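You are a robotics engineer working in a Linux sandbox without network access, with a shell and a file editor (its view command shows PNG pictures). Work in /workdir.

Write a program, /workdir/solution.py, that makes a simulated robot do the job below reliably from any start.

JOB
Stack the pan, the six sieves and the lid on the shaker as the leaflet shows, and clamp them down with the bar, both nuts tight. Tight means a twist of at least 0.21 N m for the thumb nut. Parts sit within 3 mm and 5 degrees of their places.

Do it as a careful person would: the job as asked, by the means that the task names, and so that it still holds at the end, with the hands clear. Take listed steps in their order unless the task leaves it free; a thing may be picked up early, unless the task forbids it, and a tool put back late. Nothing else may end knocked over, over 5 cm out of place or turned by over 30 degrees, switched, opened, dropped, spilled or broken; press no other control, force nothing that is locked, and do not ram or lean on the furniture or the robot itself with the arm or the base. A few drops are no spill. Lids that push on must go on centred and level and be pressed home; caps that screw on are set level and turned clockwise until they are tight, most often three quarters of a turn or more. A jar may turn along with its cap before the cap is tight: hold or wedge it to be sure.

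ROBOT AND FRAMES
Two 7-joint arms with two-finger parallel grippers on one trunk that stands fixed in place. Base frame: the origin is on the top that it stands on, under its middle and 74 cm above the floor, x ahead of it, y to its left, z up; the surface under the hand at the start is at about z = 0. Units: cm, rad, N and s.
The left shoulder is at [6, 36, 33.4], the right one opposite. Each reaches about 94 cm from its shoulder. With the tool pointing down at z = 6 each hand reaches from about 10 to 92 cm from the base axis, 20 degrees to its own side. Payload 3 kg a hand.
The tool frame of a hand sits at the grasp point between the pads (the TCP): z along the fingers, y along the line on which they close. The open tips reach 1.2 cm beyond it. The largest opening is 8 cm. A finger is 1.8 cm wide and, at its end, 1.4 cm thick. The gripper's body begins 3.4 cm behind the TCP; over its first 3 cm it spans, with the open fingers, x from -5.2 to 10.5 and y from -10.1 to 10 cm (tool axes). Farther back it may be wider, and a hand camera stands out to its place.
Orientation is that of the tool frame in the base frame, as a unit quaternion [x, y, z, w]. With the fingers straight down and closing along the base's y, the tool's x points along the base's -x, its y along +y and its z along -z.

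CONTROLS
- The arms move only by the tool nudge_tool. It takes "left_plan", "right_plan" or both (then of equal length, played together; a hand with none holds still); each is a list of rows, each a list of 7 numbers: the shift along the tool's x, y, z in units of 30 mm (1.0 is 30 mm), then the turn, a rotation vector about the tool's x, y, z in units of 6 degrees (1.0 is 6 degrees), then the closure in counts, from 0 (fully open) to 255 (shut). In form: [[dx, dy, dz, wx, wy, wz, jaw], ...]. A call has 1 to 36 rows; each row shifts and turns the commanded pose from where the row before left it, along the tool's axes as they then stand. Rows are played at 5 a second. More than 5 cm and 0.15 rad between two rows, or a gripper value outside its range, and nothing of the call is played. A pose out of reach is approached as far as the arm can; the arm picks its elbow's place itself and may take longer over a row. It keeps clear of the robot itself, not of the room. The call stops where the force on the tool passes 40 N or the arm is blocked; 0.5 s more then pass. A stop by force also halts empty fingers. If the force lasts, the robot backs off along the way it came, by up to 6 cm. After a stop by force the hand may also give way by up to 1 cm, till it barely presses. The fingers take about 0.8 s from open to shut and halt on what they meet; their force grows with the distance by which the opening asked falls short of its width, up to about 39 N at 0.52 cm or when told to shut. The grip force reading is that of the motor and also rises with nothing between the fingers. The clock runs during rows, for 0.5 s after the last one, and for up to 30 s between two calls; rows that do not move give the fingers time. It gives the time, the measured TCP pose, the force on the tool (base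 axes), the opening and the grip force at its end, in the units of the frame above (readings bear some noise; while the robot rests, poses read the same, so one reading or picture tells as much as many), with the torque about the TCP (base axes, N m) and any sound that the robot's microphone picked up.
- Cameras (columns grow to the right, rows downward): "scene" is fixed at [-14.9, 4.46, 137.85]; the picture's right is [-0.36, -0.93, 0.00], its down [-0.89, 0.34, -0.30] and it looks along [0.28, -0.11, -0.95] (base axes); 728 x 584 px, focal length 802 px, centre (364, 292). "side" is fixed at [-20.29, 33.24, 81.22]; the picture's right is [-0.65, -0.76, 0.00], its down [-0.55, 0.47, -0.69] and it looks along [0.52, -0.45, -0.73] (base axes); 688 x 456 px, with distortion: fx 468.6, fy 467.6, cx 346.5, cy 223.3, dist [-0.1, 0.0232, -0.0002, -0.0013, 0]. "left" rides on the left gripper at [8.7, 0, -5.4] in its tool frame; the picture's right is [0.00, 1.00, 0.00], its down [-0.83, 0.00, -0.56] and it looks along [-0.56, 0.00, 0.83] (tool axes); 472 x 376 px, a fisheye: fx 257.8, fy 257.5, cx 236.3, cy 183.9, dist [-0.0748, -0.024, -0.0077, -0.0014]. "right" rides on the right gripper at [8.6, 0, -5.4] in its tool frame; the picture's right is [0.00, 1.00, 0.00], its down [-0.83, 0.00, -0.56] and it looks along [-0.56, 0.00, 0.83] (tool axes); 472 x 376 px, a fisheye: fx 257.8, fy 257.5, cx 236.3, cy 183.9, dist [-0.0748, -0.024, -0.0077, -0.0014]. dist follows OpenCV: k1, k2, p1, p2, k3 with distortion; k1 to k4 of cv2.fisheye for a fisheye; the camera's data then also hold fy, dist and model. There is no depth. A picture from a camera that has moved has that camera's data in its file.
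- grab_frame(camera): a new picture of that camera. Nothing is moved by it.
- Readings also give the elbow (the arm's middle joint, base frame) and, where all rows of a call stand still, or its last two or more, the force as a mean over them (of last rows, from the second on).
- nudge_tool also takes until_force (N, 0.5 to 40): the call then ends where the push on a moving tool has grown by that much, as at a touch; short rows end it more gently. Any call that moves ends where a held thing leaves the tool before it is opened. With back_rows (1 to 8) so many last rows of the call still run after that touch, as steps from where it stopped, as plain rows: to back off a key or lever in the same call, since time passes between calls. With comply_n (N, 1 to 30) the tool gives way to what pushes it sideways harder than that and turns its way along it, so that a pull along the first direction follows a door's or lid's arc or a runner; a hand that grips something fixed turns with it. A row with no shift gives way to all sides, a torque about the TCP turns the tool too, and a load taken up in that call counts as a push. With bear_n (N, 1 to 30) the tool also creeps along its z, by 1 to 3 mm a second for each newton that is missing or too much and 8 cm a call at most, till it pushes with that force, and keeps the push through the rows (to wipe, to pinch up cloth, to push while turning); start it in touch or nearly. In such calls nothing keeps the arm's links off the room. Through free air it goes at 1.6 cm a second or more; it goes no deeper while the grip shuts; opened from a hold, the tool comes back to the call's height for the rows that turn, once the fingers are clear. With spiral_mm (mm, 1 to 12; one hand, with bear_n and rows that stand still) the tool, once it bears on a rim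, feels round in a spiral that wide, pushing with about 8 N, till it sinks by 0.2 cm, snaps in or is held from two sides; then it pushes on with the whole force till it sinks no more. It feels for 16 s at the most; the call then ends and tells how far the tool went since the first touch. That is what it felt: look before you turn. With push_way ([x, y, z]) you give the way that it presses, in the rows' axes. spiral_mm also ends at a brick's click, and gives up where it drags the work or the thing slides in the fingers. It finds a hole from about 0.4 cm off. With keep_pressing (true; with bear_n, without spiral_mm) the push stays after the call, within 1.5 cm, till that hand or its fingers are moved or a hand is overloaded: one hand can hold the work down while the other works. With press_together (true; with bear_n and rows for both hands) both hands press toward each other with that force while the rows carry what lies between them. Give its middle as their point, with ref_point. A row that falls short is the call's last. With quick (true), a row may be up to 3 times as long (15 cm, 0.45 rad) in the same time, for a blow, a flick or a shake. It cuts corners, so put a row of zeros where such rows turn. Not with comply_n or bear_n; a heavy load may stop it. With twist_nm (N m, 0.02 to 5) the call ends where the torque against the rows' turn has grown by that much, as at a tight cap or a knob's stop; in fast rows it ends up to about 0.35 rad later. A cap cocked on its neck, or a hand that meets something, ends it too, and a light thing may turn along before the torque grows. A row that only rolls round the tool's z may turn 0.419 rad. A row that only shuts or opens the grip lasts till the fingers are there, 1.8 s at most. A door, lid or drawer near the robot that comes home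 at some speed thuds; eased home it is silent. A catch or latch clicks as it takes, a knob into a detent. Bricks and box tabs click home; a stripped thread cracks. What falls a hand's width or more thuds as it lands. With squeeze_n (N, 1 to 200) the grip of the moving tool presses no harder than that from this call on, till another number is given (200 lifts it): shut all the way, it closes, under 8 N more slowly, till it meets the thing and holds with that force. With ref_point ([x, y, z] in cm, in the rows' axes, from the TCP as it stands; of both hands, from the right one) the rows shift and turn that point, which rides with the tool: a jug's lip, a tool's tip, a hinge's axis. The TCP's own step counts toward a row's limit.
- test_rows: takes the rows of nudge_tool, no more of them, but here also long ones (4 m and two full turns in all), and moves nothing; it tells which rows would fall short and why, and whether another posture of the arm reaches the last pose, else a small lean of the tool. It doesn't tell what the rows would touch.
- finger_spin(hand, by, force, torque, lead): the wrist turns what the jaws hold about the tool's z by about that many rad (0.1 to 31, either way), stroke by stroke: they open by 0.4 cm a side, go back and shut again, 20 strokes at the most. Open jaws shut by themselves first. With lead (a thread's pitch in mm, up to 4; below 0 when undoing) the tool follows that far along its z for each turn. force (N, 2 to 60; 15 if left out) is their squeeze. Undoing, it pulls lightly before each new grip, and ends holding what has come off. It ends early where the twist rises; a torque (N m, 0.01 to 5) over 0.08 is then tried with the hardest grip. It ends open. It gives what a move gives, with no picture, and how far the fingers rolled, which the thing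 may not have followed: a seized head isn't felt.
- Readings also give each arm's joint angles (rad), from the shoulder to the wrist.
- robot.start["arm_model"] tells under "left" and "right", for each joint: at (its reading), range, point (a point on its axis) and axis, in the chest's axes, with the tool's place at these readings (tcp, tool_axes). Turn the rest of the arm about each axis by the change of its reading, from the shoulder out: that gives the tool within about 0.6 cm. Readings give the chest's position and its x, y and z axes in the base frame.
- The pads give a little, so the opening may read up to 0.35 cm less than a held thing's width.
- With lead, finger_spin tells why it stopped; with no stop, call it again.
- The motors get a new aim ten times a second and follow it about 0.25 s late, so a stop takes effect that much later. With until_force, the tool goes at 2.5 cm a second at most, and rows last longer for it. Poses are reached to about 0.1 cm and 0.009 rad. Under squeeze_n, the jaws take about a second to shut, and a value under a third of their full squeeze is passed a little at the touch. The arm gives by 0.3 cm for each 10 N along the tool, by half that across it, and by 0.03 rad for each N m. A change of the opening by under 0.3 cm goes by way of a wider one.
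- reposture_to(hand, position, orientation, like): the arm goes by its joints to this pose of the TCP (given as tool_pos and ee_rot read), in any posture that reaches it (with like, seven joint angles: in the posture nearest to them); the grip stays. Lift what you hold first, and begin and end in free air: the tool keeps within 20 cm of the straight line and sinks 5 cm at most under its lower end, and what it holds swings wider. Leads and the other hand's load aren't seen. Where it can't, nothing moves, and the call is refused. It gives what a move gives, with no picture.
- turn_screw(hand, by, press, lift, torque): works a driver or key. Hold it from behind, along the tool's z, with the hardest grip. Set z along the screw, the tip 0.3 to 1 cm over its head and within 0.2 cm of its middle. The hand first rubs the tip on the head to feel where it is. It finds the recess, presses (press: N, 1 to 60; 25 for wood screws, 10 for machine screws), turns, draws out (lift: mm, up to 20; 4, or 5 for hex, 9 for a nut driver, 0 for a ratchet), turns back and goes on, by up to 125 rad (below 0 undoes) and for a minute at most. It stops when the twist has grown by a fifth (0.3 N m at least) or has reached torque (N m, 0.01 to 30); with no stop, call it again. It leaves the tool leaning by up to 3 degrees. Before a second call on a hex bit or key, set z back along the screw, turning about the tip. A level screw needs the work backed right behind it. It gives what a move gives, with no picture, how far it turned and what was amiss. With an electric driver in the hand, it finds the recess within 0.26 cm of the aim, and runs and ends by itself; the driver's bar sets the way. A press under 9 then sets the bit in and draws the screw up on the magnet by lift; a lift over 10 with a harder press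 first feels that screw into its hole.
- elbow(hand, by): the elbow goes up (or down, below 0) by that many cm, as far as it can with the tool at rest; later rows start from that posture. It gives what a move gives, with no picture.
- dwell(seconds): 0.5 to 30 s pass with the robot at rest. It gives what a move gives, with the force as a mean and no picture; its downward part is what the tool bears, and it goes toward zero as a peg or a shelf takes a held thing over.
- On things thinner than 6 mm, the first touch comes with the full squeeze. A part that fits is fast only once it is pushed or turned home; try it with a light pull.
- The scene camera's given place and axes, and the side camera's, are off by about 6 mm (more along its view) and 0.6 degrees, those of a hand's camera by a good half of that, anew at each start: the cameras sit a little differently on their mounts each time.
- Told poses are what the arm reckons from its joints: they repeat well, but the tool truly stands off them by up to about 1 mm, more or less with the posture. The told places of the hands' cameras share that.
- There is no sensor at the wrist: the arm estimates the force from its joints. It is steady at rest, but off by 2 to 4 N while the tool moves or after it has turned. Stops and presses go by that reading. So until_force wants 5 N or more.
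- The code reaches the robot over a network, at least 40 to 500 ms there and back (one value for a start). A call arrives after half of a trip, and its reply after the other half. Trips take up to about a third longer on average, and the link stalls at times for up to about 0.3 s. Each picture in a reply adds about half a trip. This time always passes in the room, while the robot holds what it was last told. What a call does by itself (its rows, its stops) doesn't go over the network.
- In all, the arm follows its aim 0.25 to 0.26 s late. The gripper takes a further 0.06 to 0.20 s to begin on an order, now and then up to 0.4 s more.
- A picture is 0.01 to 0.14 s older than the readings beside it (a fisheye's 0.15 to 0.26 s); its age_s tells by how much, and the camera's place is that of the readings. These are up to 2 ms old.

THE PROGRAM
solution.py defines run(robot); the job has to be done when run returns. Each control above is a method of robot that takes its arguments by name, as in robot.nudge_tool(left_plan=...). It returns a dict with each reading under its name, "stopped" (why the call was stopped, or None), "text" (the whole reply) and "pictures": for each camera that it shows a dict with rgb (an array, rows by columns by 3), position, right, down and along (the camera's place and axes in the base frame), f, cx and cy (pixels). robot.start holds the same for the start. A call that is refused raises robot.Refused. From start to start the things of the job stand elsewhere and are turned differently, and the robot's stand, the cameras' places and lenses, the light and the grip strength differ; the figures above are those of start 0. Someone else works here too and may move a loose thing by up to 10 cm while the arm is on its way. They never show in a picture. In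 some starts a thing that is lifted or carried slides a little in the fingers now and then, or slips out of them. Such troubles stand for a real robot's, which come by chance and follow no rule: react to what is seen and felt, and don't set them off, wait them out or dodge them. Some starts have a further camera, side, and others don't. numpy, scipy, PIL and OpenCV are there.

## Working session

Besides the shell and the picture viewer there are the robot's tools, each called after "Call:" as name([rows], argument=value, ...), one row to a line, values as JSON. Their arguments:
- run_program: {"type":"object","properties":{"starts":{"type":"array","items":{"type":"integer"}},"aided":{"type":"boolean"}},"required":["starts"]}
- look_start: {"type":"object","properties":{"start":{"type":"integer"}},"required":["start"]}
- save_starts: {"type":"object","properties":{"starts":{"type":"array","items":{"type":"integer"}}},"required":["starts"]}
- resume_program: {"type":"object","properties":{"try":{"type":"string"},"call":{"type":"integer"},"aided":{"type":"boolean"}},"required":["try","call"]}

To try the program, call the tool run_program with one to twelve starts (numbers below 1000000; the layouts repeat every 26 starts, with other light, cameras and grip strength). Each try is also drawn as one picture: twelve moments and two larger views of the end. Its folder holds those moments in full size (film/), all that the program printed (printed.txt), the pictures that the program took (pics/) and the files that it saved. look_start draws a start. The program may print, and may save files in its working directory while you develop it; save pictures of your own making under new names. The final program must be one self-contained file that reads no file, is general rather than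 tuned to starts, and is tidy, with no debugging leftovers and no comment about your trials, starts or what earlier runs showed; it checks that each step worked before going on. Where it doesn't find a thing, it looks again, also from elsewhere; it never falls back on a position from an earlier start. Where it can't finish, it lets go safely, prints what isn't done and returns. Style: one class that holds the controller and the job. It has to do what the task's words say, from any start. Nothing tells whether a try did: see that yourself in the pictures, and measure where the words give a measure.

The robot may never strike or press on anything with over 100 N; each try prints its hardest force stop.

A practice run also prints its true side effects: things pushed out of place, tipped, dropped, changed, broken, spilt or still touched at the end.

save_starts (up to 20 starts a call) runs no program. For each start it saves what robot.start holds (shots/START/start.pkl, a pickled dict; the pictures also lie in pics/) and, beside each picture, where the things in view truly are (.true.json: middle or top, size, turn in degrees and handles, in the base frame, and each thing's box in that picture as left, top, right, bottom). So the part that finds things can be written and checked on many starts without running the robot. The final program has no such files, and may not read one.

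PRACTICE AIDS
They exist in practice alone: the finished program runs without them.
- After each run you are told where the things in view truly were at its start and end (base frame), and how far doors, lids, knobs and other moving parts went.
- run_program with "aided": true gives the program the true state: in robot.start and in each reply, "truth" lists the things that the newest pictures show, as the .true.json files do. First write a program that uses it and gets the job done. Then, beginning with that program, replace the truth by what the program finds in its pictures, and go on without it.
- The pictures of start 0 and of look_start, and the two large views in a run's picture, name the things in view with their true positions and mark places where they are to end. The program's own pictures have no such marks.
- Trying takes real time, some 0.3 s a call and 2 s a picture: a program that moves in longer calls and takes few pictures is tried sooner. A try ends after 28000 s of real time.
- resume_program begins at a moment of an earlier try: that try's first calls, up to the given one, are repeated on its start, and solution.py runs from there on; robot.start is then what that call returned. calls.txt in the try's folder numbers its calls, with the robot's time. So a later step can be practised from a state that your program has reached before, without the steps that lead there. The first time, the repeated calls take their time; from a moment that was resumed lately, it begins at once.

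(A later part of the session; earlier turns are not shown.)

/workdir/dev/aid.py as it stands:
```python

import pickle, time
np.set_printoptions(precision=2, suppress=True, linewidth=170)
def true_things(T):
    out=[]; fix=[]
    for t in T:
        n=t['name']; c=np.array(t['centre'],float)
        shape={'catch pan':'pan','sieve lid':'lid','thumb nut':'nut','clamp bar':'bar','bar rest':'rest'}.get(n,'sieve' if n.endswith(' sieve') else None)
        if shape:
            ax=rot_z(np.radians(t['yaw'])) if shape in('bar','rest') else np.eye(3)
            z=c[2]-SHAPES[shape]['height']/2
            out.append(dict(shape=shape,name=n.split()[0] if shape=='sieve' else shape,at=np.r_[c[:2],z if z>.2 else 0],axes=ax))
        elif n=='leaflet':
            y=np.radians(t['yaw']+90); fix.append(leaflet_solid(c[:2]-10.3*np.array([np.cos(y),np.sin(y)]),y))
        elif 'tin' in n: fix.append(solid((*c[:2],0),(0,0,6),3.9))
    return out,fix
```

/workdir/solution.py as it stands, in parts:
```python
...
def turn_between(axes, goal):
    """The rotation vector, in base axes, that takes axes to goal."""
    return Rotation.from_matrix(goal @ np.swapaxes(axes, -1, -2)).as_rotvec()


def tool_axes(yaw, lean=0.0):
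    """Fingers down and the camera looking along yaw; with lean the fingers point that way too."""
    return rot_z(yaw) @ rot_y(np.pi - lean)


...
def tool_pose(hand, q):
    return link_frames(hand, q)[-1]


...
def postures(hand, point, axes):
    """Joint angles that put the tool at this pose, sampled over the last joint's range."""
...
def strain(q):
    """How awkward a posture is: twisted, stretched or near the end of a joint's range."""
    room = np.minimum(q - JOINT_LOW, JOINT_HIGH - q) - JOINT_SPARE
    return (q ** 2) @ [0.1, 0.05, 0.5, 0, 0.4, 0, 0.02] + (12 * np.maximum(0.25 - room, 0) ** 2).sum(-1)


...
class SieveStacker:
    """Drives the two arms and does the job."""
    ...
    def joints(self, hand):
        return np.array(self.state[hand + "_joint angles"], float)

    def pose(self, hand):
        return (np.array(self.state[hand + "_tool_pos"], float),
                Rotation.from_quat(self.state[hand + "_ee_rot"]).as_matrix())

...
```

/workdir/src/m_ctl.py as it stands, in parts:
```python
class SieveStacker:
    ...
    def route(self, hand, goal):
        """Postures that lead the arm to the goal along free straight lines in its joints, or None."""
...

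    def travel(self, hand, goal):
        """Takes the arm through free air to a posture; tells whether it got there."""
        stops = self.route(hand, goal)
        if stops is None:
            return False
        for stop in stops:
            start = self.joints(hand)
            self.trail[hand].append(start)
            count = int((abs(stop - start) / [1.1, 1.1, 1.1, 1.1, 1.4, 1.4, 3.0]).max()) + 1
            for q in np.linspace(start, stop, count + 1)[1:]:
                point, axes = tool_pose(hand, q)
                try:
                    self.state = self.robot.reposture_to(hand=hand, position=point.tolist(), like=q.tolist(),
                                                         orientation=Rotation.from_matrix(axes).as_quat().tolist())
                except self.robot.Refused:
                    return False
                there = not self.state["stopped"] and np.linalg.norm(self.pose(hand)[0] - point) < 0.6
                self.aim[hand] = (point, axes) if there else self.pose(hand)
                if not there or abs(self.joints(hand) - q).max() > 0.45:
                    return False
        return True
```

Call:
run_program(starts=[4], aided=true)

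```text
start 4: the program ran to its end; ended at 4 s after 8 calls; force stops 0; side effects: none; picture: runs/009_start4/film.png
truly, at the start (base frame, cm): catch pan middle [40.5, -22.8, 1.4], turned -67.0 degrees; purple sieve middle [17.9, 8.7, 1.3], turned 122.0 degrees; blue sieve middle [45.6, 5.3, 1.3], turned 78.0 degrees; green sieve middle [18.1, -25.4, 1.3], turned 36.0 degrees; yellow sieve middle [29.5, 22.2, 1.3], turned 144.0 degrees; orange sieve middle [7.2, 13.5, 1.3], turned -2.0 degrees; red sieve middle [29.5, -20.6, 1.3], turned 49.0 degrees; sieve lid middle [40.0, -40.1, 1.6], turned -123.0 degrees; clamp bar middle [49.7, 29.1, 0.6], turned -7.0 degrees; thumb nut middle [22.8, -32.7, 0.9], turned 2.0 degrees; thumb nut middle [52.6, -29.9, 0.9], turned 125.0 degrees; iron powder tin middle [65.0, -48.5, 4.5], turned -96.0 degrees; leaflet middle [61.9, -3.5, 13.3], turned -90.0 degrees
truly, at the end (base frame, cm): catch pan middle [40.5, -22.8, 1.4], turned -67.0 degrees; purple sieve middle [17.9, 8.7, 1.3], turned 122.0 degrees; blue sieve middle [45.6, 5.3, 1.3], turned 78.0 degrees; green sieve middle [18.1, -25.4, 1.3], turned 36.0 degrees; yellow sieve middle [29.5, 22.2, 1.3], turned 144.0 degrees; orange sieve middle [7.2, 13.5, 1.3], turned -2.0 degrees; red sieve middle [29.5, -20.6, 1.3], turned 49.0 degrees; sieve lid middle [40.0, -40.1, 1.6], turned -123.0 degrees; clamp bar middle [49.7, 29.1, 0.6], turned -7.0 degrees; thumb nut middle [22.8, -32.7, 0.9], turned 2.0 degrees; thumb nut middle [52.6, -29.9, 0.9], turned 125.0 degrees; iron powder tin middle [65.0, -48.5, 4.5], turned -96.0 degrees; leaflet middle [61.9, -3.5, 13.3], turned -90.0 degrees
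REFUSED reposture_to it found no way there; nothing moved {'hand': 'left', 'position': array([25.86, 36.  , 67.94]), 'like': array([ 0. , -0.9,  0. ,  1.9,  0. ,  2. ,  0. ]), 'orientation': array([0.  , 1.  , 0.  , 0.07])}
REFUSED reposture_to it found no way there; nothing moved {'hand': 'right', 'position': array([ 25.86, -36.  ,  67.94]), 'like': array([ 0. , -0.9,  0. ,  1.9,  0. ,  2. ,  0. ]), 'orientation': array([0.  , 1.  , 0.  , 0.07])}
REFUSED reposture_to it found no way there; nothing moved {'hand': 'right', 'position': array([ 25.86, -36.  ,  67.94]), 'like': array([ 0. , -0.9,  0. ,  1.9,  0. ,  2. ,  0. ]), 'orientation': array([0.  , 1.  , 0.  , 0.07])}
REFUSED reposture_to it found no way there; nothing moved {'hand': 'right', 'position': array([ 25.86, -36.  ,  67.94]), 'like': array([ 0. , -0.9,  0. ,  1.9,  0. ,  2. ,  0. ]), 'orientation': array([0.  , 1.  , 0.  , 0.07])}
REFUSED reposture_to it found no way there; nothing moved {'hand': 'right', 'position': array([ 25.86, -36.  ,  67.94]), 'like': array([ 0. , -0.9,  0. ,  1.9,  0. ,  2. ,  0. ]), 'orientation': array([0.  , 1.  , 0.  , 0.07])}
REFUSED reposture_to it found no way there; nothing moved {'hand': 'right', 'position': array([ 25.86, -36.  ,  67.94]), 'like': array([ 0. , -0.9,  0. ,  1.9,  0. ,  2. ,  0. ]), 'orientation': array([0.  , 1.  , 0.  , 0.07])}
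REFUSED reposture_to it found no way there; nothing moved {'hand': 'right', 'position': array([ 25.86, -36.  ,  67.94]), 'like': array([ 0. , -0.9,  0. ,  1.9,  0. ,  2. ,  0. ]), 'orientation': array([0.  , 1.  , 0.  , 0.07])}
```

```bash
cd /workdir; cat > dev/e2.py <<'E'
def run(robot):
    J=SieveStacker(robot); h='right'
    for q in ([0,-.6,0,2.4,0,1.34,0],[0,-.8,0,2.35,0,1.59,0],[0,-.6,0,2.1,0,1.64,0],[0,-.9,0,2.2,0,1.84,0],[0,-.7,0,2.0,0,1.84,0],[0,-.9,0,2.05,0,1.99,0],[0,-.9,0,1.9,0,2.14,0],[0,-.9,0,1.9,0,2.0,0],[0,-.3,0,1.5,0,1.94,0],[0,-1.2,0,2.3,0,2.04,0],[0,-.6,0,2.4,0,1.34,0]):
        p,A=tool_pose(h,q); t=J.state['clock']
        try:
            J.state=robot.reposture_to(hand=h,position=p.tolist(),like=q,orientation=Rotation.from_matrix(A).as_quat().tolist()); print(q,p.round(),'ok',J.joints(h),round(J.state['clock']-t,1))
        except robot.Refused as e:
            a,B=J.pose(h); r=robot.test_rows(right_plan=[[*((p-a)@B/3).tolist(),*(turn_between(B,A)@B/np.radians(6)).tolist(),0]]); print(q,p.round(),e,'|',r['text'][:400])
E
cat src/[a-y]_*.py dev/aid.py dev/e2.py > solution.py
```

```text
(no output)
```

Call:
run_program(starts=[4], aided=true)

```text
start 4: the program ran to its end; ended at 20 s after 11 calls; force stops 0; side effects: none; picture: runs/010_start4/film.png
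truly, at the start (base frame, cm): catch pan middle [40.5, -22.8, 1.4], turned -67.0 degrees; purple sieve middle [17.9, 8.7, 1.3], turned 122.0 degrees; blue sieve middle [45.6, 5.3, 1.3], turned 78.0 degrees; green sieve middle [18.1, -25.4, 1.3], turned 36.0 degrees; yellow sieve middle [29.5, 22.2, 1.3], turned 144.0 degrees; orange sieve middle [7.2, 13.5, 1.3], turned -2.0 degrees; red sieve middle [29.5, -20.6, 1.3], turned 49.0 degrees; sieve lid middle [40.0, -40.1, 1.6], turned -123.0 degrees; clamp bar middle [49.7, 29.1, 0.6], turned -7.0 degrees; thumb nut middle [22.8, -32.7, 0.9], turned 2.0 degrees; thumb nut middle [52.6, -29.9, 0.9], turned 125.0 degrees; iron powder tin middle [65.0, -48.5, 4.5], turned -96.0 degrees; leaflet middle [61.9, -3.5, 13.3], turned -90.0 degrees
truly, at the end (base frame, cm): catch pan middle [40.5, -22.8, 1.4], turned -67.0 degrees; purple sieve middle [17.9, 8.7, 1.3], turned 122.0 degrees; blue sieve middle [45.6, 5.3, 1.3], turned 78.0 degrees; green sieve middle [18.1, -25.4, 1.3], turned 36.0 degrees; yellow sieve middle [29.5, 22.2, 1.3], turned 144.0 degrees; orange sieve middle [7.2, 13.5, 1.3], turned -2.0 degrees; red sieve middle [29.5, -20.6, 1.3], turned 49.0 degrees; sieve lid middle [40.0, -40.1, 1.6], turned -123.0 degrees; clamp bar middle [49.7, 29.1, 0.6], turned -7.0 degrees; thumb nut middle [22.8, -32.7, 0.9], turned 2.0 degrees; thumb nut middle [52.6, -29.9, 0.9], turned 125.0 degrees
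[0, -0.6, 0, 2.4, 0, 1.34, 0] [ 43. -36.  43.] ok [ 0.   -0.6  -0.    2.4  -0.    1.34  0.  ] 1.7
[0, -0.8, 0, 2.35, 0, 1.59, 0] [ 36. -36.  50.] ok [ 0.   -0.8  -0.    2.35 -0.    1.59  0.  ] 1.5
[0, -0.6, 0, 2.1, 0, 1.64, 0] [ 42. -36.  54.] ok [ 0.   -0.6  -0.    2.1  -0.    1.64 -0.  ] 1.6
[0, -0.9, 0, 2.2, 0, 1.84, 0] [ 30. -36.  57.] ok [ 0.   -0.9  -0.    2.2  -0.    1.84  0.  ] 1.6
[0, -0.7, 0, 2.0, 0, 1.84, 0] [ 36. -36.  60.] ok [ 0.   -0.7  -0.    2.   -0.    1.84  0.  ] 1.6
[0, -0.9, 0, 2.05, 0, 1.99, 0] [ 27. -36.  62.] ok [ 0.   -0.9  -0.    2.05  0.    1.99  0.  ] 1.6
[0, -0.9, 0, 1.9, 0, 2.14, 0] [ 23. -36.  67.] ok [ 0.   -0.9  -0.    1.9   0.    2.14  0.  ] 1.5
[0, -0.9, 0, 1.9, 0, 2.0, 0] [ 26. -36.  68.] ok [ 0.  -0.9 -0.   1.9 -0.   2.   0. ] 1.3
[0, -0.3, 0, 1.5, 0, 1.94, 0] [ 46. -36.  67.] ok [ 0.   -0.3  -0.    1.5   0.    1.94  0.  ] 2.3
[0, -1.2, 0, 2.3, 0, 2.04, 0] [ 19. -36.  57.] ok [ 0.   -1.2  -0.    2.3   0.    2.04  0.  ] 2.7
[0, -0.6, 0, 2.4, 0, 1.34, 0] [ 43. -36.  43.] ok [ 0.   -0.6  -0.    2.4   0.    1.34 -0.  ] 2.2
```

```bash
cd /workdir; cat > dev/e2.py <<'E'
def run(robot):
    J=SieveStacker(robot); h='right'; q0=J.joints(h); print(q0,J.pose(h)[0],J.joints('left'),J.pose('left')[0])
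    def go(q,say=True):
        q=np.array(q,float); p,A=tool_pose(h,q); t=J.state['clock']; a=J.pose(h)[0]; d=abs(q-J.joints(h)).max()
        try:
            J.state=robot.reposture_to(hand=h,position=p.tolist(),like=q.tolist(),orientation=Rotation.from_matrix(A).as_quat().tolist()); r=f"ok {abs(J.joints(h)-q).max():.2f} {J.state['clock']-t:.1f}"
        except robot.Refused as e: r='REFUSED'
        if say or r=='REFUSED': print(a.round(),'->',p.round(),f'dq {d:.2f}',r)
        return r!='REFUSED'
    A=[0,-.6,0,2.4,0,1.34,0]
    for q in ([0,-.8,0,2.35,0,1.59,0],[0,-.6,0,2.1,0,1.64,0],[0,-.9,0,2.2,0,1.84,0],[0,-.7,0,2.0,0,1.84,0],[0,-.9,0,2.05,0,1.99,0],[0,-.9,0,1.9,0,2.14,0],[0,-.9,0,1.9,0,2.0,0]):
        if go(q): go(A); go(q); go(q0)
E
cat src/[a-y]_*.py dev/aid.py dev/e2.py > solution.py
```

```text
(no output)
```

Call:
run_program(starts=[4], aided=true)

```text
start 4: the program ran to its end; ended at 41 s after 22 calls; force stops 0; side effects: none; picture: runs/011_start4/film.png
truly, at the start (base frame, cm): catch pan middle [40.5, -22.8, 1.4], turned -67.0 degrees; purple sieve middle [17.9, 8.7, 1.3], turned 122.0 degrees; blue sieve middle [45.6, 5.3, 1.3], turned 78.0 degrees; green sieve middle [18.1, -25.4, 1.3], turned 36.0 degrees; yellow sieve middle [29.5, 22.2, 1.3], turned 144.0 degrees; orange sieve middle [7.2, 13.5, 1.3], turned -2.0 degrees; red sieve middle [29.5, -20.6, 1.3], turned 49.0 degrees; sieve lid middle [40.0, -40.1, 1.6], turned -123.0 degrees; clamp bar middle [49.7, 29.1, 0.6], turned -7.0 degrees; thumb nut middle [22.8, -32.7, 0.9], turned 2.0 degrees; thumb nut middle [52.6, -29.9, 0.9], turned 125.0 degrees; iron powder tin middle [65.0, -48.5, 4.5], turned -96.0 degrees; leaflet middle [61.9, -3.5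, 13.3], turned -90.0 degrees
truly, at the end (base frame, cm): catch pan middle [40.5, -22.8, 1.4], turned -67.0 degrees; purple sieve middle [17.9, 8.7, 1.3], turned 122.0 degrees; blue sieve middle [45.6, 5.3, 1.3], turned 78.0 degrees; green sieve middle [18.1, -25.4, 1.3], turned 36.0 degrees; yellow sieve middle [29.5, 22.2, 1.3], turned 144.0 degrees; orange sieve middle [7.2, 13.5, 1.3], turned -2.0 degrees; red sieve middle [29.5, -20.6, 1.3], turned 49.0 degrees; sieve lid middle [40.0, -40.1, 1.6], turned -123.0 degrees; clamp bar middle [49.7, 29.1, 0.6], turned -7.0 degrees; thumb nut middle [22.8, -32.7, 0.9], turned 2.0 degrees; thumb nut middle [52.6, -29.9, 0.9], turned 125.0 degrees; iron powder tin middle [65.0, -48.5, 4.5], turned -96.0 degrees; leaflet middle [61.9, -3.5, 13.3], turned -90.0 degrees
[ 0.03 -0.24  0.06  2.1   0.01  1.28  0.08] [ 54.24 -31.39  42.46] [ 0.13 -0.2   0.14  1.98  0.03  1.36  0.26] [53.85 22.12 45.27]
[ 54. -31.  42.] -> [ 36. -36.  50.] dq 0.56 ok 0.01 2.0
[ 36. -36.  50.] -> [ 43. -36.  43.] dq 0.25 ok 0.01 1.5
[ 43. -36.  43.] -> [ 36. -36.  50.] dq 0.25 ok 0.01 1.5
[ 36. -36.  50.] -> [ 54. -31.  43.] dq 0.56 ok 0.00 2.8
[ 54. -31.  42.] -> [ 42. -36.  54.] dq 0.36 ok 0.00 2.6
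[ 41. -36.  54.] -> [ 43. -36.  43.] dq 0.30 ok 0.00 1.7
[ 43. -36.  43.] -> [ 42. -36.  54.] dq 0.30 ok 0.00 1.6
[ 42. -36.  54.] -> [ 54. -31.  43.] dq 0.36 ok 0.01 1.8
[ 54. -31.  42.] -> [ 30. -36.  57.] dq 0.66 ok 0.01 2.5
[ 30. -36.  57.] -> [ 43. -36.  43.] dq 0.50 ok 0.01 1.8
[ 43. -36.  43.] -> [ 30. -36.  57.] dq 0.50 ok 0.01 1.9
[ 30. -36.  57.] -> [ 54. -31.  43.] dq 0.66 ok 0.01 2.3
[ 54. -31.  42.] -> [ 36. -36.  60.] dq 0.56 ok 0.00 2.1
[ 36. -36.  60.] -> [ 43. -36.  43.] dq 0.50 ok 0.01 1.8
[ 43. -36.  43.] -> [ 36. -36.  60.] dq 0.49 ok 0.00 1.8
[ 36. -36.  60.] -> [ 54. -31.  43.] dq 0.56 ok 0.01 1.9
[ 54. -31.  42.] -> [ 27. -36.  62.] dq 0.70 ok 0.01 2.3
[ 27. -36.  62.] -> [ 43. -36.  43.] dq 0.65 ok 0.01 2.1
[ 43. -36.  43.] -> [ 27. -36.  62.] dq 0.65 ok 0.01 2.0
[ 27. -36.  62.] -> [ 54. -31.  43.] dq 0.70 ok 0.01 2.2
[ 54. -31.  42.] -> [ 23. -36.  67.] dq 0.85 REFUSED
[ 54. -31.  42.] -> [ 26. -36.  68.] dq 0.71 REFUSED
```

```bash
cd /workdir; cat > dev/e2.py <<'E'
def run(robot):
    J=SieveStacker(robot); h='right'
    def go(q,say=True):
        q=np.array(q,float); p,A=tool_pose(h,q); t=J.state['clock']; a=J.pose(h)[0]; d=abs(q-J.joints(h)).max()
        try:
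            J.state=robot.reposture_to(hand=h,position=p.tolist(),like=q.tolist(),orientation=Rotation.from_matrix(A).as_quat().tolist()); r=f"ok {abs(J.joints(h)-q).max():.2f} {J.state['clock']-t:.1f}"
        except robot.Refused as e: r='REFUSED'
        if say or r=='REFUSED': print(a.round(),'->',p.round(),f'dq {d:.2f}',r)
        return r!='REFUSED'
    def at(x,y,z):
        Q=postures(h,np.array([x,y,z*1.]),tool_axes(0.)); return Q[strain(Q).argmin()]
    for z0,z1 in((14,30),(14,36),(14,42),(14,50),(14,58),(30,48),(30,53),(30,58),(30,64),(48,66),(48,72),(58,72)):
        for z in np.linspace(J.pose(h)[0][2],z0,4)[1:]: go(at(45,-36,z),False)
        go(at(45,-36,z1))
    go(at(45,-36,60)); go(at(45,-36,14)); go(at(45,-36,30))
E
cat src/[a-y]_*.py dev/aid.py dev/e2.py > solution.py
```

```text
(no output)
```

Call:
run_program(starts=[4], aided=true)

```text
start 4: the program ran to its end; ended at 90 s after 51 calls; force stops 0; side effects: none; picture: runs/012_start4/film.png
truly, at the start (base frame, cm): catch pan middle [40.5, -22.8, 1.4], turned -67.0 degrees; purple sieve middle [17.9, 8.7, 1.3], turned 122.0 degrees; blue sieve middle [45.6, 5.3, 1.3], turned 78.0 degrees; green sieve middle [18.1, -25.4, 1.3], turned 36.0 degrees; yellow sieve middle [29.5, 22.2, 1.3], turned 144.0 degrees; orange sieve middle [7.2, 13.5, 1.3], turned -2.0 degrees; red sieve middle [29.5, -20.6, 1.3], turned 49.0 degrees; sieve lid middle [40.0, -40.1, 1.6], turned -123.0 degrees; clamp bar middle [49.7, 29.1, 0.6], turned -7.0 degrees; thumb nut middle [22.8, -32.7, 0.9], turned 2.0 degrees; thumb nut middle [52.6, -29.9, 0.9], turned 125.0 degrees; iron powder tin middle [65.0, -48.5, 4.5], turned -96.0 degrees; leaflet middle [61.9, -3.5, 13.3],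 turned -90.0 degrees
truly, at the end (base frame, cm): catch pan middle [40.5, -22.8, 1.4], turned -67.0 degrees; purple sieve middle [17.9, 8.7, 1.3], turned 122.0 degrees; blue sieve middle [45.6, 5.3, 1.3], turned 78.0 degrees; green sieve middle [18.1, -25.4, 1.3], turned 36.0 degrees; yellow sieve middle [29.5, 22.2, 1.3], turned 144.0 degrees; orange sieve middle [7.2, 13.5, 1.3], turned -2.0 degrees; red sieve middle [29.5, -20.6, 1.3], turned 49.0 degrees; sieve lid middle [40.0, -40.1, 1.6], turned -123.0 degrees; clamp bar middle [49.7, 29.1, 0.6], turned -7.0 degrees; thumb nut middle [22.8, -32.7, 0.9], turned 2.0 degrees; thumb nut middle [52.6, -29.9, 0.9], turned 125.0 degrees; iron powder tin middle [65.0, -48.5, 4.5], turned -96.0 degrees; bronze powder tin middle [66.0, -59.0, 4.5], turned -81.0 degrees; leaflet middle [61.9, -3.5, 13.3], turned -90.0 degrees
[ 45. -36.  14.] -> [ 45. -36.  30.] dq 0.52 ok 0.00 1.9
[ 45. -36.  14.] -> [ 45. -36.  36.] dq 0.69 ok 0.00 2.1
[ 45. -36.  14.] -> [ 45. -36.  42.] dq 0.85 ok 0.00 2.3
[ 45. -36.  14.] -> [ 45. -36.  50.] dq 1.05 ok 0.01 2.5
[ 45. -36.  14.] -> [ 45. -36.  58.] dq 1.25 ok 0.02 2.9
[ 45. -36.  30.] -> [ 45. -36.  48.] dq 0.49 ok 0.02 1.9
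[ 45. -36.  30.] -> [ 45. -36.  53.] dq 0.61 ok 0.02 2.0
[ 45. -36.  30.] -> [ 45. -36.  58.] dq 0.73 ok 0.02 2.4
[ 45. -36.  30.] -> [ 45. -36.  64.] dq 0.95 ok 0.03 2.7
[ 45. -36.  48.] -> [ 45. -36.  66.] dq 0.64 ok 0.04 2.2
[ 45. -36.  48.] -> [ 45. -36.  72.] dq 0.97 ok 0.06 2.7
[ 45. -36.  58.] -> [ 45. -36.  72.] dq 0.65 ok 0.06 2.2
[ 45. -36.  72.] -> [ 45. -36.  60.] dq 0.57 ok 0.03 2.1
[ 45. -36.  60.] -> [ 45. -36.  14.] dq 1.30 ok 0.09 2.9
[ 45. -36.  14.] -> [ 45. -36.  30.] dq 0.52 ok 0.01 2.0
```

```bash
cd /workdir; python - <<'E'
p='/workdir/src/m_ctl.py'; s=open(p).read()
a=s.index("    def travel(self")
s=s[:a]+'''    def swing(self, hand, q, halvings=2):
        """Moves the arm by its joints to a posture close by, in shorter steps where the robot refuses."""
        point, axes = tool_pose(hand, q)
        try:
            self.state = self.robot.reposture_to(hand=hand, position=point.tolist(), like=q.tolist(),
                                                 orientation=Rotation.from_matrix(axes).as_quat().tolist())
        except self.robot.Refused:
            return halvings > 0 and all(self.swing(hand, stop, halvings - 1) for stop in ((self.joints(hand) + q) / 2, q))
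        there = not self.state["stopped"] and np.linalg.norm(self.pose(hand)[0] - point) < 0.6
        self.aim[hand] = (point, axes) if there else self.pose(hand)
        return there and abs(self.joints(hand) - q).max() < 0.45

    def travel(self, hand, goal):
        """Takes the arm through free air to a posture; tells whether it got there."""
        stops = self.route(hand, goal)
        for stop in () if stops is None else stops:
            start = self.joints(hand)
            self.trail[hand].append(start)
            count = int((abs(stop - start) / [1.1, 1.1, 1.1, 1.1, 1.4, 1.4, 3.0]).max()) + 1
            if not all(self.swing(hand, q) for q in np.linspace(start, stop, count + 1)[1:]):
                return False
        return stops is not None

'''
open(p,'w').write(s)
p='/workdir/src/a_arm.py'; s=open(p).read()
s=s.replace("[0, -0.9, 0, 1.9, 0, 2.0, 0]","[0, -0.9, 0, 2.05, 0, 1.99, 0]")
open(p,'w').write(s)
p='/workdir/dev/e.py'; s=open(p).read()
s=s.replace("s.bad>6","s.bad>30")
open(p,'w').write(s)
E
cat src/[a-y]_*.py dev/aid.py dev/e.py > solution.py
```

```text
(no output)
```

Call:
run_program(starts=[4], aided=true)

```text
start 4: the program crashed; ended at 224 s after 133 calls; force stops 0; side effects: none; picture: runs/013_start4/film.png
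truly, at the start (base frame, cm): catch pan middle [40.5, -22.8, 1.4], turned -67.0 degrees; purple sieve middle [17.9, 8.7, 1.3], turned 122.0 degrees; blue sieve middle [45.6, 5.3, 1.3], turned 78.0 degrees; green sieve middle [18.1, -25.4, 1.3], turned 36.0 degrees; yellow sieve middle [29.5, 22.2, 1.3], turned 144.0 degrees; orange sieve middle [7.2, 13.5, 1.3], turned -2.0 degrees; red sieve middle [29.5, -20.6, 1.3], turned 49.0 degrees; sieve lid middle [40.0, -40.1, 1.6], turned -123.0 degrees; clamp bar middle [49.7, 29.1, 0.6], turned -7.0 degrees; thumb nut middle [22.8, -32.7, 0.9], turned 2.0 degrees; thumb nut middle [52.6, -29.9, 0.9], turned 125.0 degrees; iron powder tin middle [65.0, -48.5, 4.5], turned -96.0 degrees; leaflet middle [61.9, -3.5, 13.3], turned -90.0 degrees
truly, at the end (base frame, cm): catch pan middle [31.0, -3.5, 6.9], turned 17.0 degrees; purple sieve middle [30.9, -3.6, 9.0], turned 176.0 degrees; blue sieve middle [45.6, 5.3, 1.3], turned 78.0 degrees; green sieve middle [18.1, -25.4, 1.3], turned 36.0 degrees; yellow sieve middle [29.5, 22.2, 1.3], turned 144.0 degrees; orange sieve middle [7.2, 13.5, 1.3], turned -2.0 degrees; red sieve middle [29.5, -20.6, 1.3], turned 49.0 degrees; sieve lid middle [40.0, -40.1, 1.6], turned -123.0 degrees; clamp bar middle [49.7, 29.1, 0.6], turned -7.0 degrees; thumb nut middle [22.8, -32.7, 0.9], turned 2.0 degrees; thumb nut middle [52.6, -29.9, 0.9], turned 125.0 degrees; leaflet middle [61.9, -3.5, 13.3], turned -90.0 degrees; bar rest middle [43.0, 20.0, 0.7], turned -90.0 degrees
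2.443]", 'hardest press of base, trunk or arm so far: 48 N', 'stops so far: 10']
nudge l [45.53, 5.37, 30.15] w 7.71 F [0.8, -1.4, -1.2] dt2.2  ["left joints allow a turn about the tool's z of: [4.014, -1.571]", 'hardest press of base, trunk or arm so far: 48 N', 'stops so far: 10']
repos l [45.66, 5.26, 30.13] w 7.71 F [-0.3, -0.5, -0.3] dt1.3 dq0.05  ['hardest press of base, trunk or arm so far: 48 N', 'stops so far: 10']
nudge l [45.63, 5.27, 9.12] w 7.71 F [-1.3, 0.4, -0.3] dt2.9  ["left joints allow a turn about the tool's z of: [4.712, -2.443]", 'hardest press of base, trunk or arm so far: 48 N', 'stops so far: 10']
nudge l [45.94, 5.27, 7.08] w 7.71 F [-0.8, 0.2, -0.4] dt2.2 stopped in row 2 (left hand): the arm was blocked; the commanded pose is now the measured one ["left joints allow a turn about the tool's z of: [4.712, -2.443]", 'the left forearm leant on something, up to 73 N', 'hardest press of base, trunk or arm so far: 48 N', 'stops so far: 11', 'stopped in row 2 (left hand): the arm was blocked; the commanded pose is now the measured one']
nudge l [46.2, 5.22, 7.07] w 7.71 F [-0.5, -0.5, 0.7] dt1.5 stopped in row 3 (left hand): the arm was blocked; the commanded pose is now the measured one ["left joints allow a turn about the tool's z of: [4.712, -2.443]", 'the left forearm leant on something, up to 31 N', 'hardest press of base, trunk or arm so far: 48 N', 'stops so far: 12', 'stopped in row 3 (left hand): the arm was blocked; the commanded pose is now the measured one']
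nudge l [45.58, 5.34, 9.06] w 7.71 F [1.3, -1.1, -1.6] dt1.3  ["left joints allow a turn about the tool's z of: [4.712, -2.443]", 'the left forearm leant on something, up to 5 N', 'hardest press of base, trunk or arm so far: 48 N', 'stops so far: 12']
nudge l [45.59, 5.34, 30.09] w 7.71 F [0.6, 0.4, -0.7] dt2.2  ["left joints allow a turn about the tool's z of: [4.014, -1.571]", 'hardest press of base, trunk or arm so far: 48 N', 'stops so far: 12']
Traceback (most recent call last):
  File "solution.py", line 734, in run
    J.put(J.fetch(name,off),name,off)
    ~~~~~^^^^^^^^^^^^^^^^^^^^^^^^^^^^
  File "solution.py", line 713, in put
    load=s.held[h]; way=s.reach(s.seat_ways(h,name,load,off)); p=way['point']; s.working=h
         ~~~~~~^^^
KeyError: None
```

```bash
cd /workdir; ls -la . src dev runs; wc -l src/* dev/*.py; cat src/a_arm.py
```

```text
.:
total 84
drwxr-xr-x  9 agent agent  4096 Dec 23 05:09 .
drwxr-xr-x 22 root  root   4096 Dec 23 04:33 ..
drwxr-xr-x  2 agent agent  4096 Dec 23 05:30 dev
-rw-r--r--  1 agent agent   634 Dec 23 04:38 mont.py
drwxr-xr-x  2 agent agent  4096 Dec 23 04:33 pics
drwxr-xr-x 12 agent agent  4096 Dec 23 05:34 runs
drwxr-xr-x 48 agent agent  4096 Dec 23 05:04 shots
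-rw-r--r--  1 agent agent 37819 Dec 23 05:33 solution.py
drwxr-xr-x  2 agent agent  4096 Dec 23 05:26 src
drwxr-xr-x  3 agent agent  4096 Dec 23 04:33 start0
-rw-r--r--  1 agent agent   784 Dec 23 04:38 truth.py
drwxr-xr-x  2 agent agent  4096 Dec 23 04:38 v

dev:
total 5852
drwxr-xr-x 2 agent agent    4096 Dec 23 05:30 .
drwxr-xr-x 9 agent agent    4096 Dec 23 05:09 ..
-rw-r--r-- 1 agent agent     846 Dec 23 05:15 aid.py
-rw-r--r-- 1 agent agent    2728 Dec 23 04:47 ba.py
-rw-r--r-- 1 agent agent 5861845 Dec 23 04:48 cams4.pkl
-rw-r--r-- 1 agent agent    3755 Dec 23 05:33 e.py
-rw-r--r-- 1 agent agent     946 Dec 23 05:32 e2.py
-rw-r--r-- 1 agent agent    1987 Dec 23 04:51 fit.py
-rw-r--r-- 1 agent agent    2387 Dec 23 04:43 geo.py
-rw-r--r-- 1 agent agent    2675 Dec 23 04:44 kin.py
-rw-r--r-- 1 agent agent     905 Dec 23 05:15 lib.py
-rw-r--r-- 1 agent agent    1906 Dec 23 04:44 rig.py
-rw-r--r-- 1 agent agent     501 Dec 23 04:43 t1.py
-rw-r--r-- 1 agent agent    1228 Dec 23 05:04 t10.py
-rw-r--r-- 1 agent agent     560 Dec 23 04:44 t2.py
-rw-r--r-- 1 agent agent    1125 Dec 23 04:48 t3.py
-rw-r--r-- 1 agent agent    1215 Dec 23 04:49 t4.py
-rw-r--r-- 1 agent agent    1604 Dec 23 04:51 t5.py
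-rw-r--r-- 1 agent agent     773 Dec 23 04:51 t6.py
-rw-r--r-- 1 agent agent    1053 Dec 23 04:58 t7.py
-rw-r--r-- 1 agent agent     423 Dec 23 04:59 t8.py
-rw-r--r-- 1 agent agent     702 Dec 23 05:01 t9.py
-rw-r--r-- 1 agent agent     236 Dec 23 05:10 u1.py
-rw-r--r-- 1 agent agent    1283 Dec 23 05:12 u2.py
-rw-r--r-- 1 agent agent     941 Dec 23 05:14 u3.py
-rw-r--r-- 1 agent agent    1594 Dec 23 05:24 u4.py
-rw-r--r-- 1 agent agent    1544 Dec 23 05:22 u5.py
-rw-r--r-- 1 agent agent    1615 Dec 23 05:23 u6.py
-rw-r--r-- 1 agent agent     362 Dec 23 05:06 v1.py
-rw-r--r-- 1 agent agent     437 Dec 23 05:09 v2.py
-rw-r--r-- 1 agent agent    1214 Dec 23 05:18 v3.py
-rw-r--r-- 1 agent agent     526 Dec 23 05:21 v4.py

runs:
total 48
drwxr-xr-x 12 agent agent 4096 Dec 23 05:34 .
drwxr-xr-x  9 agent agent 4096 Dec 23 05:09 ..
drwxr-xr-x  3 agent agent 4096 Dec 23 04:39 003_start20
drwxr-xr-x  4 agent agent 4096 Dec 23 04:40 004_start20
drwxr-xr-x  4 agent agent 4096 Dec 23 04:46 005_start4
drwxr-xr-x  4 agent agent 4096 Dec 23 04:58 006_start4
drwxr-xr-x  4 agent agent 4096 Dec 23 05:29 008_start4
drwxr-xr-x  4 agent agent 4096 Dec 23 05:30 009_start4
drwxr-xr-x  4 agent agent 4096 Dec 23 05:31 010_start4
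drwxr-xr-x  4 agent agent 4096 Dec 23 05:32 011_start4
drwxr-xr-x  4 agent agent 4096 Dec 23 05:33 012_start4
drwxr-xr-x  4 agent agent 4096 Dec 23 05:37 013_start4

src:
total 52
drwxr-xr-x 2 agent agent 4096 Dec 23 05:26 .
drwxr-xr-x 9 agent agent 4096 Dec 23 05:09 ..
-rw-r--r-- 1 agent agent 8442 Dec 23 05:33 a_arm.py
-rw-r--r-- 1 agent agent 8127 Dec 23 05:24 b_see.py
-rw-r--r-- 1 agent agent 9700 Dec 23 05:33 m_ctl.py
-rw-r--r-- 1 agent agent 4389 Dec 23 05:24 n_plan.py
-rw-r--r-- 1 agent agent 2560 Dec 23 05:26 p_job.py
  179 src/a_arm.py
  173 src/b_see.py
  177 src/m_ctl.py
   75 src/n_plan.py
   53 src/p_job.py
   16 dev/aid.py
   48 dev/ba.py
   62 dev/e.py
   15 dev/e2.py
   34 dev/fit.py
   45 dev/geo.py
   48 dev/kin.py
   14 dev/lib.py
   30 dev/rig.py
   14 dev/t1.py
   24 dev/t10.py
   11 dev/t2.py
   16 dev/t3.py
   20 dev/t4.py
   32 dev/t5.py
   12 dev/t6.py
   24 dev/t7.py
    6 dev/t8.py
   13 dev/t9.py
    7 dev/u1.py
   18 dev/u2.py
   20 dev/u3.py
   24 dev/u4.py
   23 dev/u5.py
   28 dev/u6.py
    7 dev/v1.py
   10 dev/v2.py
   19 dev/v3.py
    9 dev/v4.py
 1306 total
"""Stack the pan, the six sieves and the lid on the shaker and clamp them down.

Lengths are in cm, angles in rad, places in the base frame unless a name says otherwise.
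"""
from itertools import islice, product

import cv2
import numpy as np
from scipy.optimize import least_squares
from scipy.sparse.csgraph import dijkstra
from scipy.spatial.transform import Rotation

# ---------------------------------------------------------------- the arms

HANDS = ("left", "right")
OTHER = {"left": "right", "right": "left"}
UP = np.array([0.0, 0.0, 1.0])
SHOULDER = {"left": np.array([6.0, 36.0, 33.4]), "right": np.array([6.0, -36.0, 33.4])}
MIRROR = {"left": np.array([-1.0, 1, -1, 1, -1, 1, -1]), "right": np.ones(7)}
UPPER_ARM = np.array([8.25, 0.0, 31.6])
FOREARM = np.array([-8.25, 0.0, 38.4])
WRIST_TO_TCP = np.array([-8.8, 0.0, 20.7])
JOINT_LOW = np.array([-2.862, -1.728, -2.862, 0.62, -2.862, -0.576, -3.648])
JOINT_HIGH = np.array([2.862, 1.728, 2.862, 3.037, 2.862, 3.124, 2.077])
JOINT_SPARE = np.array([0.27, 0.27, 0.27, 0.1, 0.27, 0.2, 0.27])

# Balls (x, y, z, radius) that cover each link, in that link's frame, and the gap that each link keeps.
LINK_BALLS = [np.array(balls, float) for balls in (
    [(0, 0, -14, 5.7), (0, -3, -7, 5.9), (0, -7, 0, 6.2)],
    [(0, 7, 0, 6.2), (0, 0, 0, 5.7), (0, 3, 7, 5.9), (0, 0, 14, 5.7), (0, 0, 20, 5.6)],
    [(2, 1.5, 25, 5.8), (5, 4, 29, 5.8), (8.25, 5.5, 31.6, 6)],
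    [(0, -5.5, 0, 6), (0, 0, 0, 5.6), (-4, -3.5, 4, 5.8), (-8.25, 0, 10, 5.6)],
    [(0, 0, -24, 5.6), (0, 1, -20, 5.4), (0, 5, -16, 4), (0, 7.5, -11, 3.6), (0, 8, -6, 4.2), (0, 8, 0, 5.4)],
    [(0, 0, 0, 5.2), (0, 4, 0, 5.2), (-4.4, 0, 0, 5.2), (-8.8, 0, -4, 4.6), (-8.8, 0, 0, 4.6), (-8.8, 0, 4, 4.5)])]
LINK_GAP = (0.0, 2.0, 3.5, 3.5, 2.0, 0.7, 0.6)
HAND_BALLS = np.array([(0, y, -5.2, 1.9) for y in np.linspace(-8.6, 8.6, 9)]
                      + [(0, y, -9.4, 3.0) for y in np.linspace(-7.6, 7.6, 5)]
                      + [(0, 0, -14, 4.5), (0, 6.8, -13, 2.8), (9, 0, -6.4, 1.9), (5.5, 0, -8.3, 1.6)]
                      + [(-3.7, y, z, 1.6) for y in (-0.5, 0.5) for z in (-6, -8)])
FOOT_BALLS = np.array([(0, 0, 1, 7.6), (0, 0, 6, 6.8), (0, 0, 12, 6.0), (-9, 0, 2, 9.5)])
PARKED = np.array([0, -0.9, 0, 2.05, 0, 1.99, 0])
FINGER_GAP, SELF_GAP, ROUTE_GAP = 0.25, 1.0, 1.5


def rot_z(angle):
    c, s = np.cos(angle), np.sin(angle)
    o = np.zeros_like(c)
    return np.stack([c, -s, o, s, c, o, o, o, o + 1], -1).reshape(np.shape(angle) + (3, 3))


def rot_y(angle):
    c, s = np.cos(angle), np.sin(angle)
    o = np.zeros_like(c)
    return np.stack([c, o, s, o, o + 1, o, -s, o, c], -1).reshape(np.shape(angle) + (3, 3))


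def rot_vec(vector):
    return Rotation.from_rotvec(vector).as_matrix()


def turn_between(axes, goal):
    """The rotation vector, in base axes, that takes axes to goal."""
    return Rotation.from_matrix(goal @ np.swapaxes(axes, -1, -2)).as_rotvec()


def tool_axes(yaw, lean=0.0):
    """Fingers down and the camera looking along yaw; with lean the fingers point that way too."""
    return rot_z(yaw) @ rot_y(np.pi - lean)


def link_frames(hand, q):
    """Origin and axes of each link for joint angles q (..., 7); the last frame is the tool's."""
    q = np.asarray(q, float) * MIRROR[hand]
    origin, axes, frames = SHOULDER[hand] + 0 * q[..., :3], np.eye(3), []
    offsets = {3: UPPER_ARM, 4: FOREARM, 6: WRIST_TO_TCP}
    for j in range(7):
        if j in offsets:
            origin = origin + axes @ offsets[j]
        axes = axes @ (rot_y if j % 2 else rot_z)(q[..., j])
        frames.append((origin, axes))
    return frames


def tool_pose(hand, q):
    return link_frames(hand, q)[-1]


def within_limits(q, at_rest=False):
    """Whether the joints keep off their ends; a posture that the arm is sent to must keep farther off."""
    spare = JOINT_SPARE if at_rest else JOINT_SPARE / 2
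    return ((q > JOINT_LOW + spare) & (q < JOINT_HIGH - spare)).all(-1)


def postures(hand, point, axes):
    """Joint angles that put the tool at this pose, sampled over the last joint's range."""
    q7 = np.linspace(JOINT_LOW[6], JOINT_HIGH[6], 160) * MIRROR[hand][6]
    wrist_axes = axes @ rot_z(-q7)
    back = SHOULDER[hand] - point + wrist_axes @ WRIST_TO_TCP
    upper, fore = np.linalg.norm(UPPER_ARM), np.linalg.norm(FOREARM)
    bend = ((back ** 2).sum(1) - upper ** 2 - fore ** 2) / (2 * upper * fore)
    q4 = (np.arccos(np.clip(bend, -1, 1)) + np.arctan2(UPPER_ARM[0], UPPER_ARM[2])
          - np.arctan2(FOREARM[0], FOREARM[2]))
    back4 = -FOREARM - rot_y(-q4) @ UPPER_ARM
    back6 = np.einsum("nji,nj->ni", wrist_axes, back)
    swing = back4[:, 2] / np.hypot(back6[:, 0], back6[:, 2])
    found = []
    for wrist_side in (1, -1):
        q6 = wrist_side * np.arccos(np.clip(swing, -1, 1)) - np.arctan2(back6[:, 0], back6[:, 2])
        q6 = (q6 + 1.87) % (2 * np.pi) - 1.87
        back5 = np.einsum("nij,nj->ni", rot_y(q6), back6)
        q5 = np.arctan2(back4[:, 1], back4[:, 0]) - np.arctan2(back5[:, 1], back5[:, 0])
        q5 = (q5 + np.pi) % (2 * np.pi) - np.pi
        m = wrist_axes @ rot_y(-q6) @ rot_z(-q5) @ rot_y(-q4)
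        for s in (1, -1):
            q = np.stack([np.arctan2(s * m[:, 1, 2], s * m[:, 0, 2]), s * np.arccos(np.clip(m[:, 2, 2], -1, 1)),
                          np.arctan2(s * m[:, 2, 1], -s * m[:, 2, 0]), q4, q5, q6, q7], 1) * MIRROR[hand]
            found.append(q[(abs(bend) < 1) & (abs(swing) < 1) & within_limits(q)])
    return np.concatenate(found)


def strain(q):
    """How awkward a posture is: twisted, stretched or near the end of a joint's range."""
    room = np.minimum(q - JOINT_LOW, JOINT_HIGH - q) - JOINT_SPARE
    return (q ** 2) @ [0.1, 0.05, 0.5, 0, 0.4, 0, 0.02] + (12 * np.maximum(0.25 - room, 0) ** 2).sum(-1)


def follow(hand, q, shift, turn=(0, 0, 0), steps=8):
    """The postures (steps + 1, n, 7) that arms at q (n, 7) pass when their tool moves in a straight line."""
    path = [np.array(q, float)]
    start, start_axes = tool_pose(hand, path[0])
    for k in range(1, steps + 1):
        q = path[-1]
        goal, goal_axes = start + np.multiply(shift, k / steps), rot_vec(np.multiply(turn, k / steps)) @ start_axes
        for _ in range(2):
            frames = link_frames(hand, q)
            tcp, axes = frames[-1]
            spin = np.stack([a[..., 1 if j % 2 else 2] * MIRROR[hand][j] for j, (_, a) in enumerate(frames)], 1)
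            lever = tcp[:, None] - np.stack([o for o, _ in frames], 1)
            jacobian = np.concatenate([np.cross(spin, lever) / 100, spin], 2)
            error = np.concatenate([(goal - tcp) / 100, turn_between(axes, goal_axes)], 1)
            gram = np.swapaxes(jacobian, 1, 2) @ jacobian + 1e-6 * np.eye(6)
            q = q + (jacobian @ np.linalg.solve(gram, error[..., None]))[..., 0]
        path.append(q)


def hand_balls(opening):
    fingers = [(0, s * (opening / 2 + out), z, r) for s in (1, -1) for out, z, r in ((0.7, 0.3, 0.9), (1.4, -2.2, 1.2))]
    return np.r_[HAND_BALLS, fingers]


def arm_balls(hand, q, tool_balls):
    """Centres (..., n, 3), radii and link numbers of the balls that cover an arm and what rides on its tool."""
    links = LINK_BALLS + [tool_balls]
    centres = [o[..., None, :] + b[:, :3] @ np.swapaxes(a, -1, -2) for (o, a), b in zip(link_frames(hand, q), links)]
    return (np.concatenate(centres, -2), np.concatenate([b[:, 3] for b in links]),
            np.concatenate([np.full(len(b), j) for j, b in enumerate(links)]))


def solid(centre, half=(0, 0, 0), rounding=0.0, axes=np.eye(3)):
    """An obstacle: a box with rounded edges, which may shrink to a rod or a ball."""
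    return np.r_[centre, half, rounding, np.ravel(axes)]


def distance(points, solids):
    """From each point (..., 3) to the nearest of the solids."""
    nearest = np.full(points.shape[:-1], np.inf)
    for s in solids:
        out = np.maximum(abs((points - s[:3]) @ s[7:].reshape(3, 3)) - s[3:6], 0)
        nearest = np.minimum(nearest, np.sqrt(np.einsum("...i,...i", out, out)) - s[6])
    return nearest


def ball_gaps(centres, radii, others, other_radii):
    """The narrowest gap between the balls (..., n, 3) and the other balls (..., m, 3)."""
    square = ((centres ** 2).sum(-1)[..., None] + (others ** 2).sum(-1)[..., None, :]
              - 2 * centres @ np.swapaxes(others, -1, -2))
    return ((np.sqrt(np.maximum(square, 0)) - other_radii).min(-1) - radii).min(-1)
```

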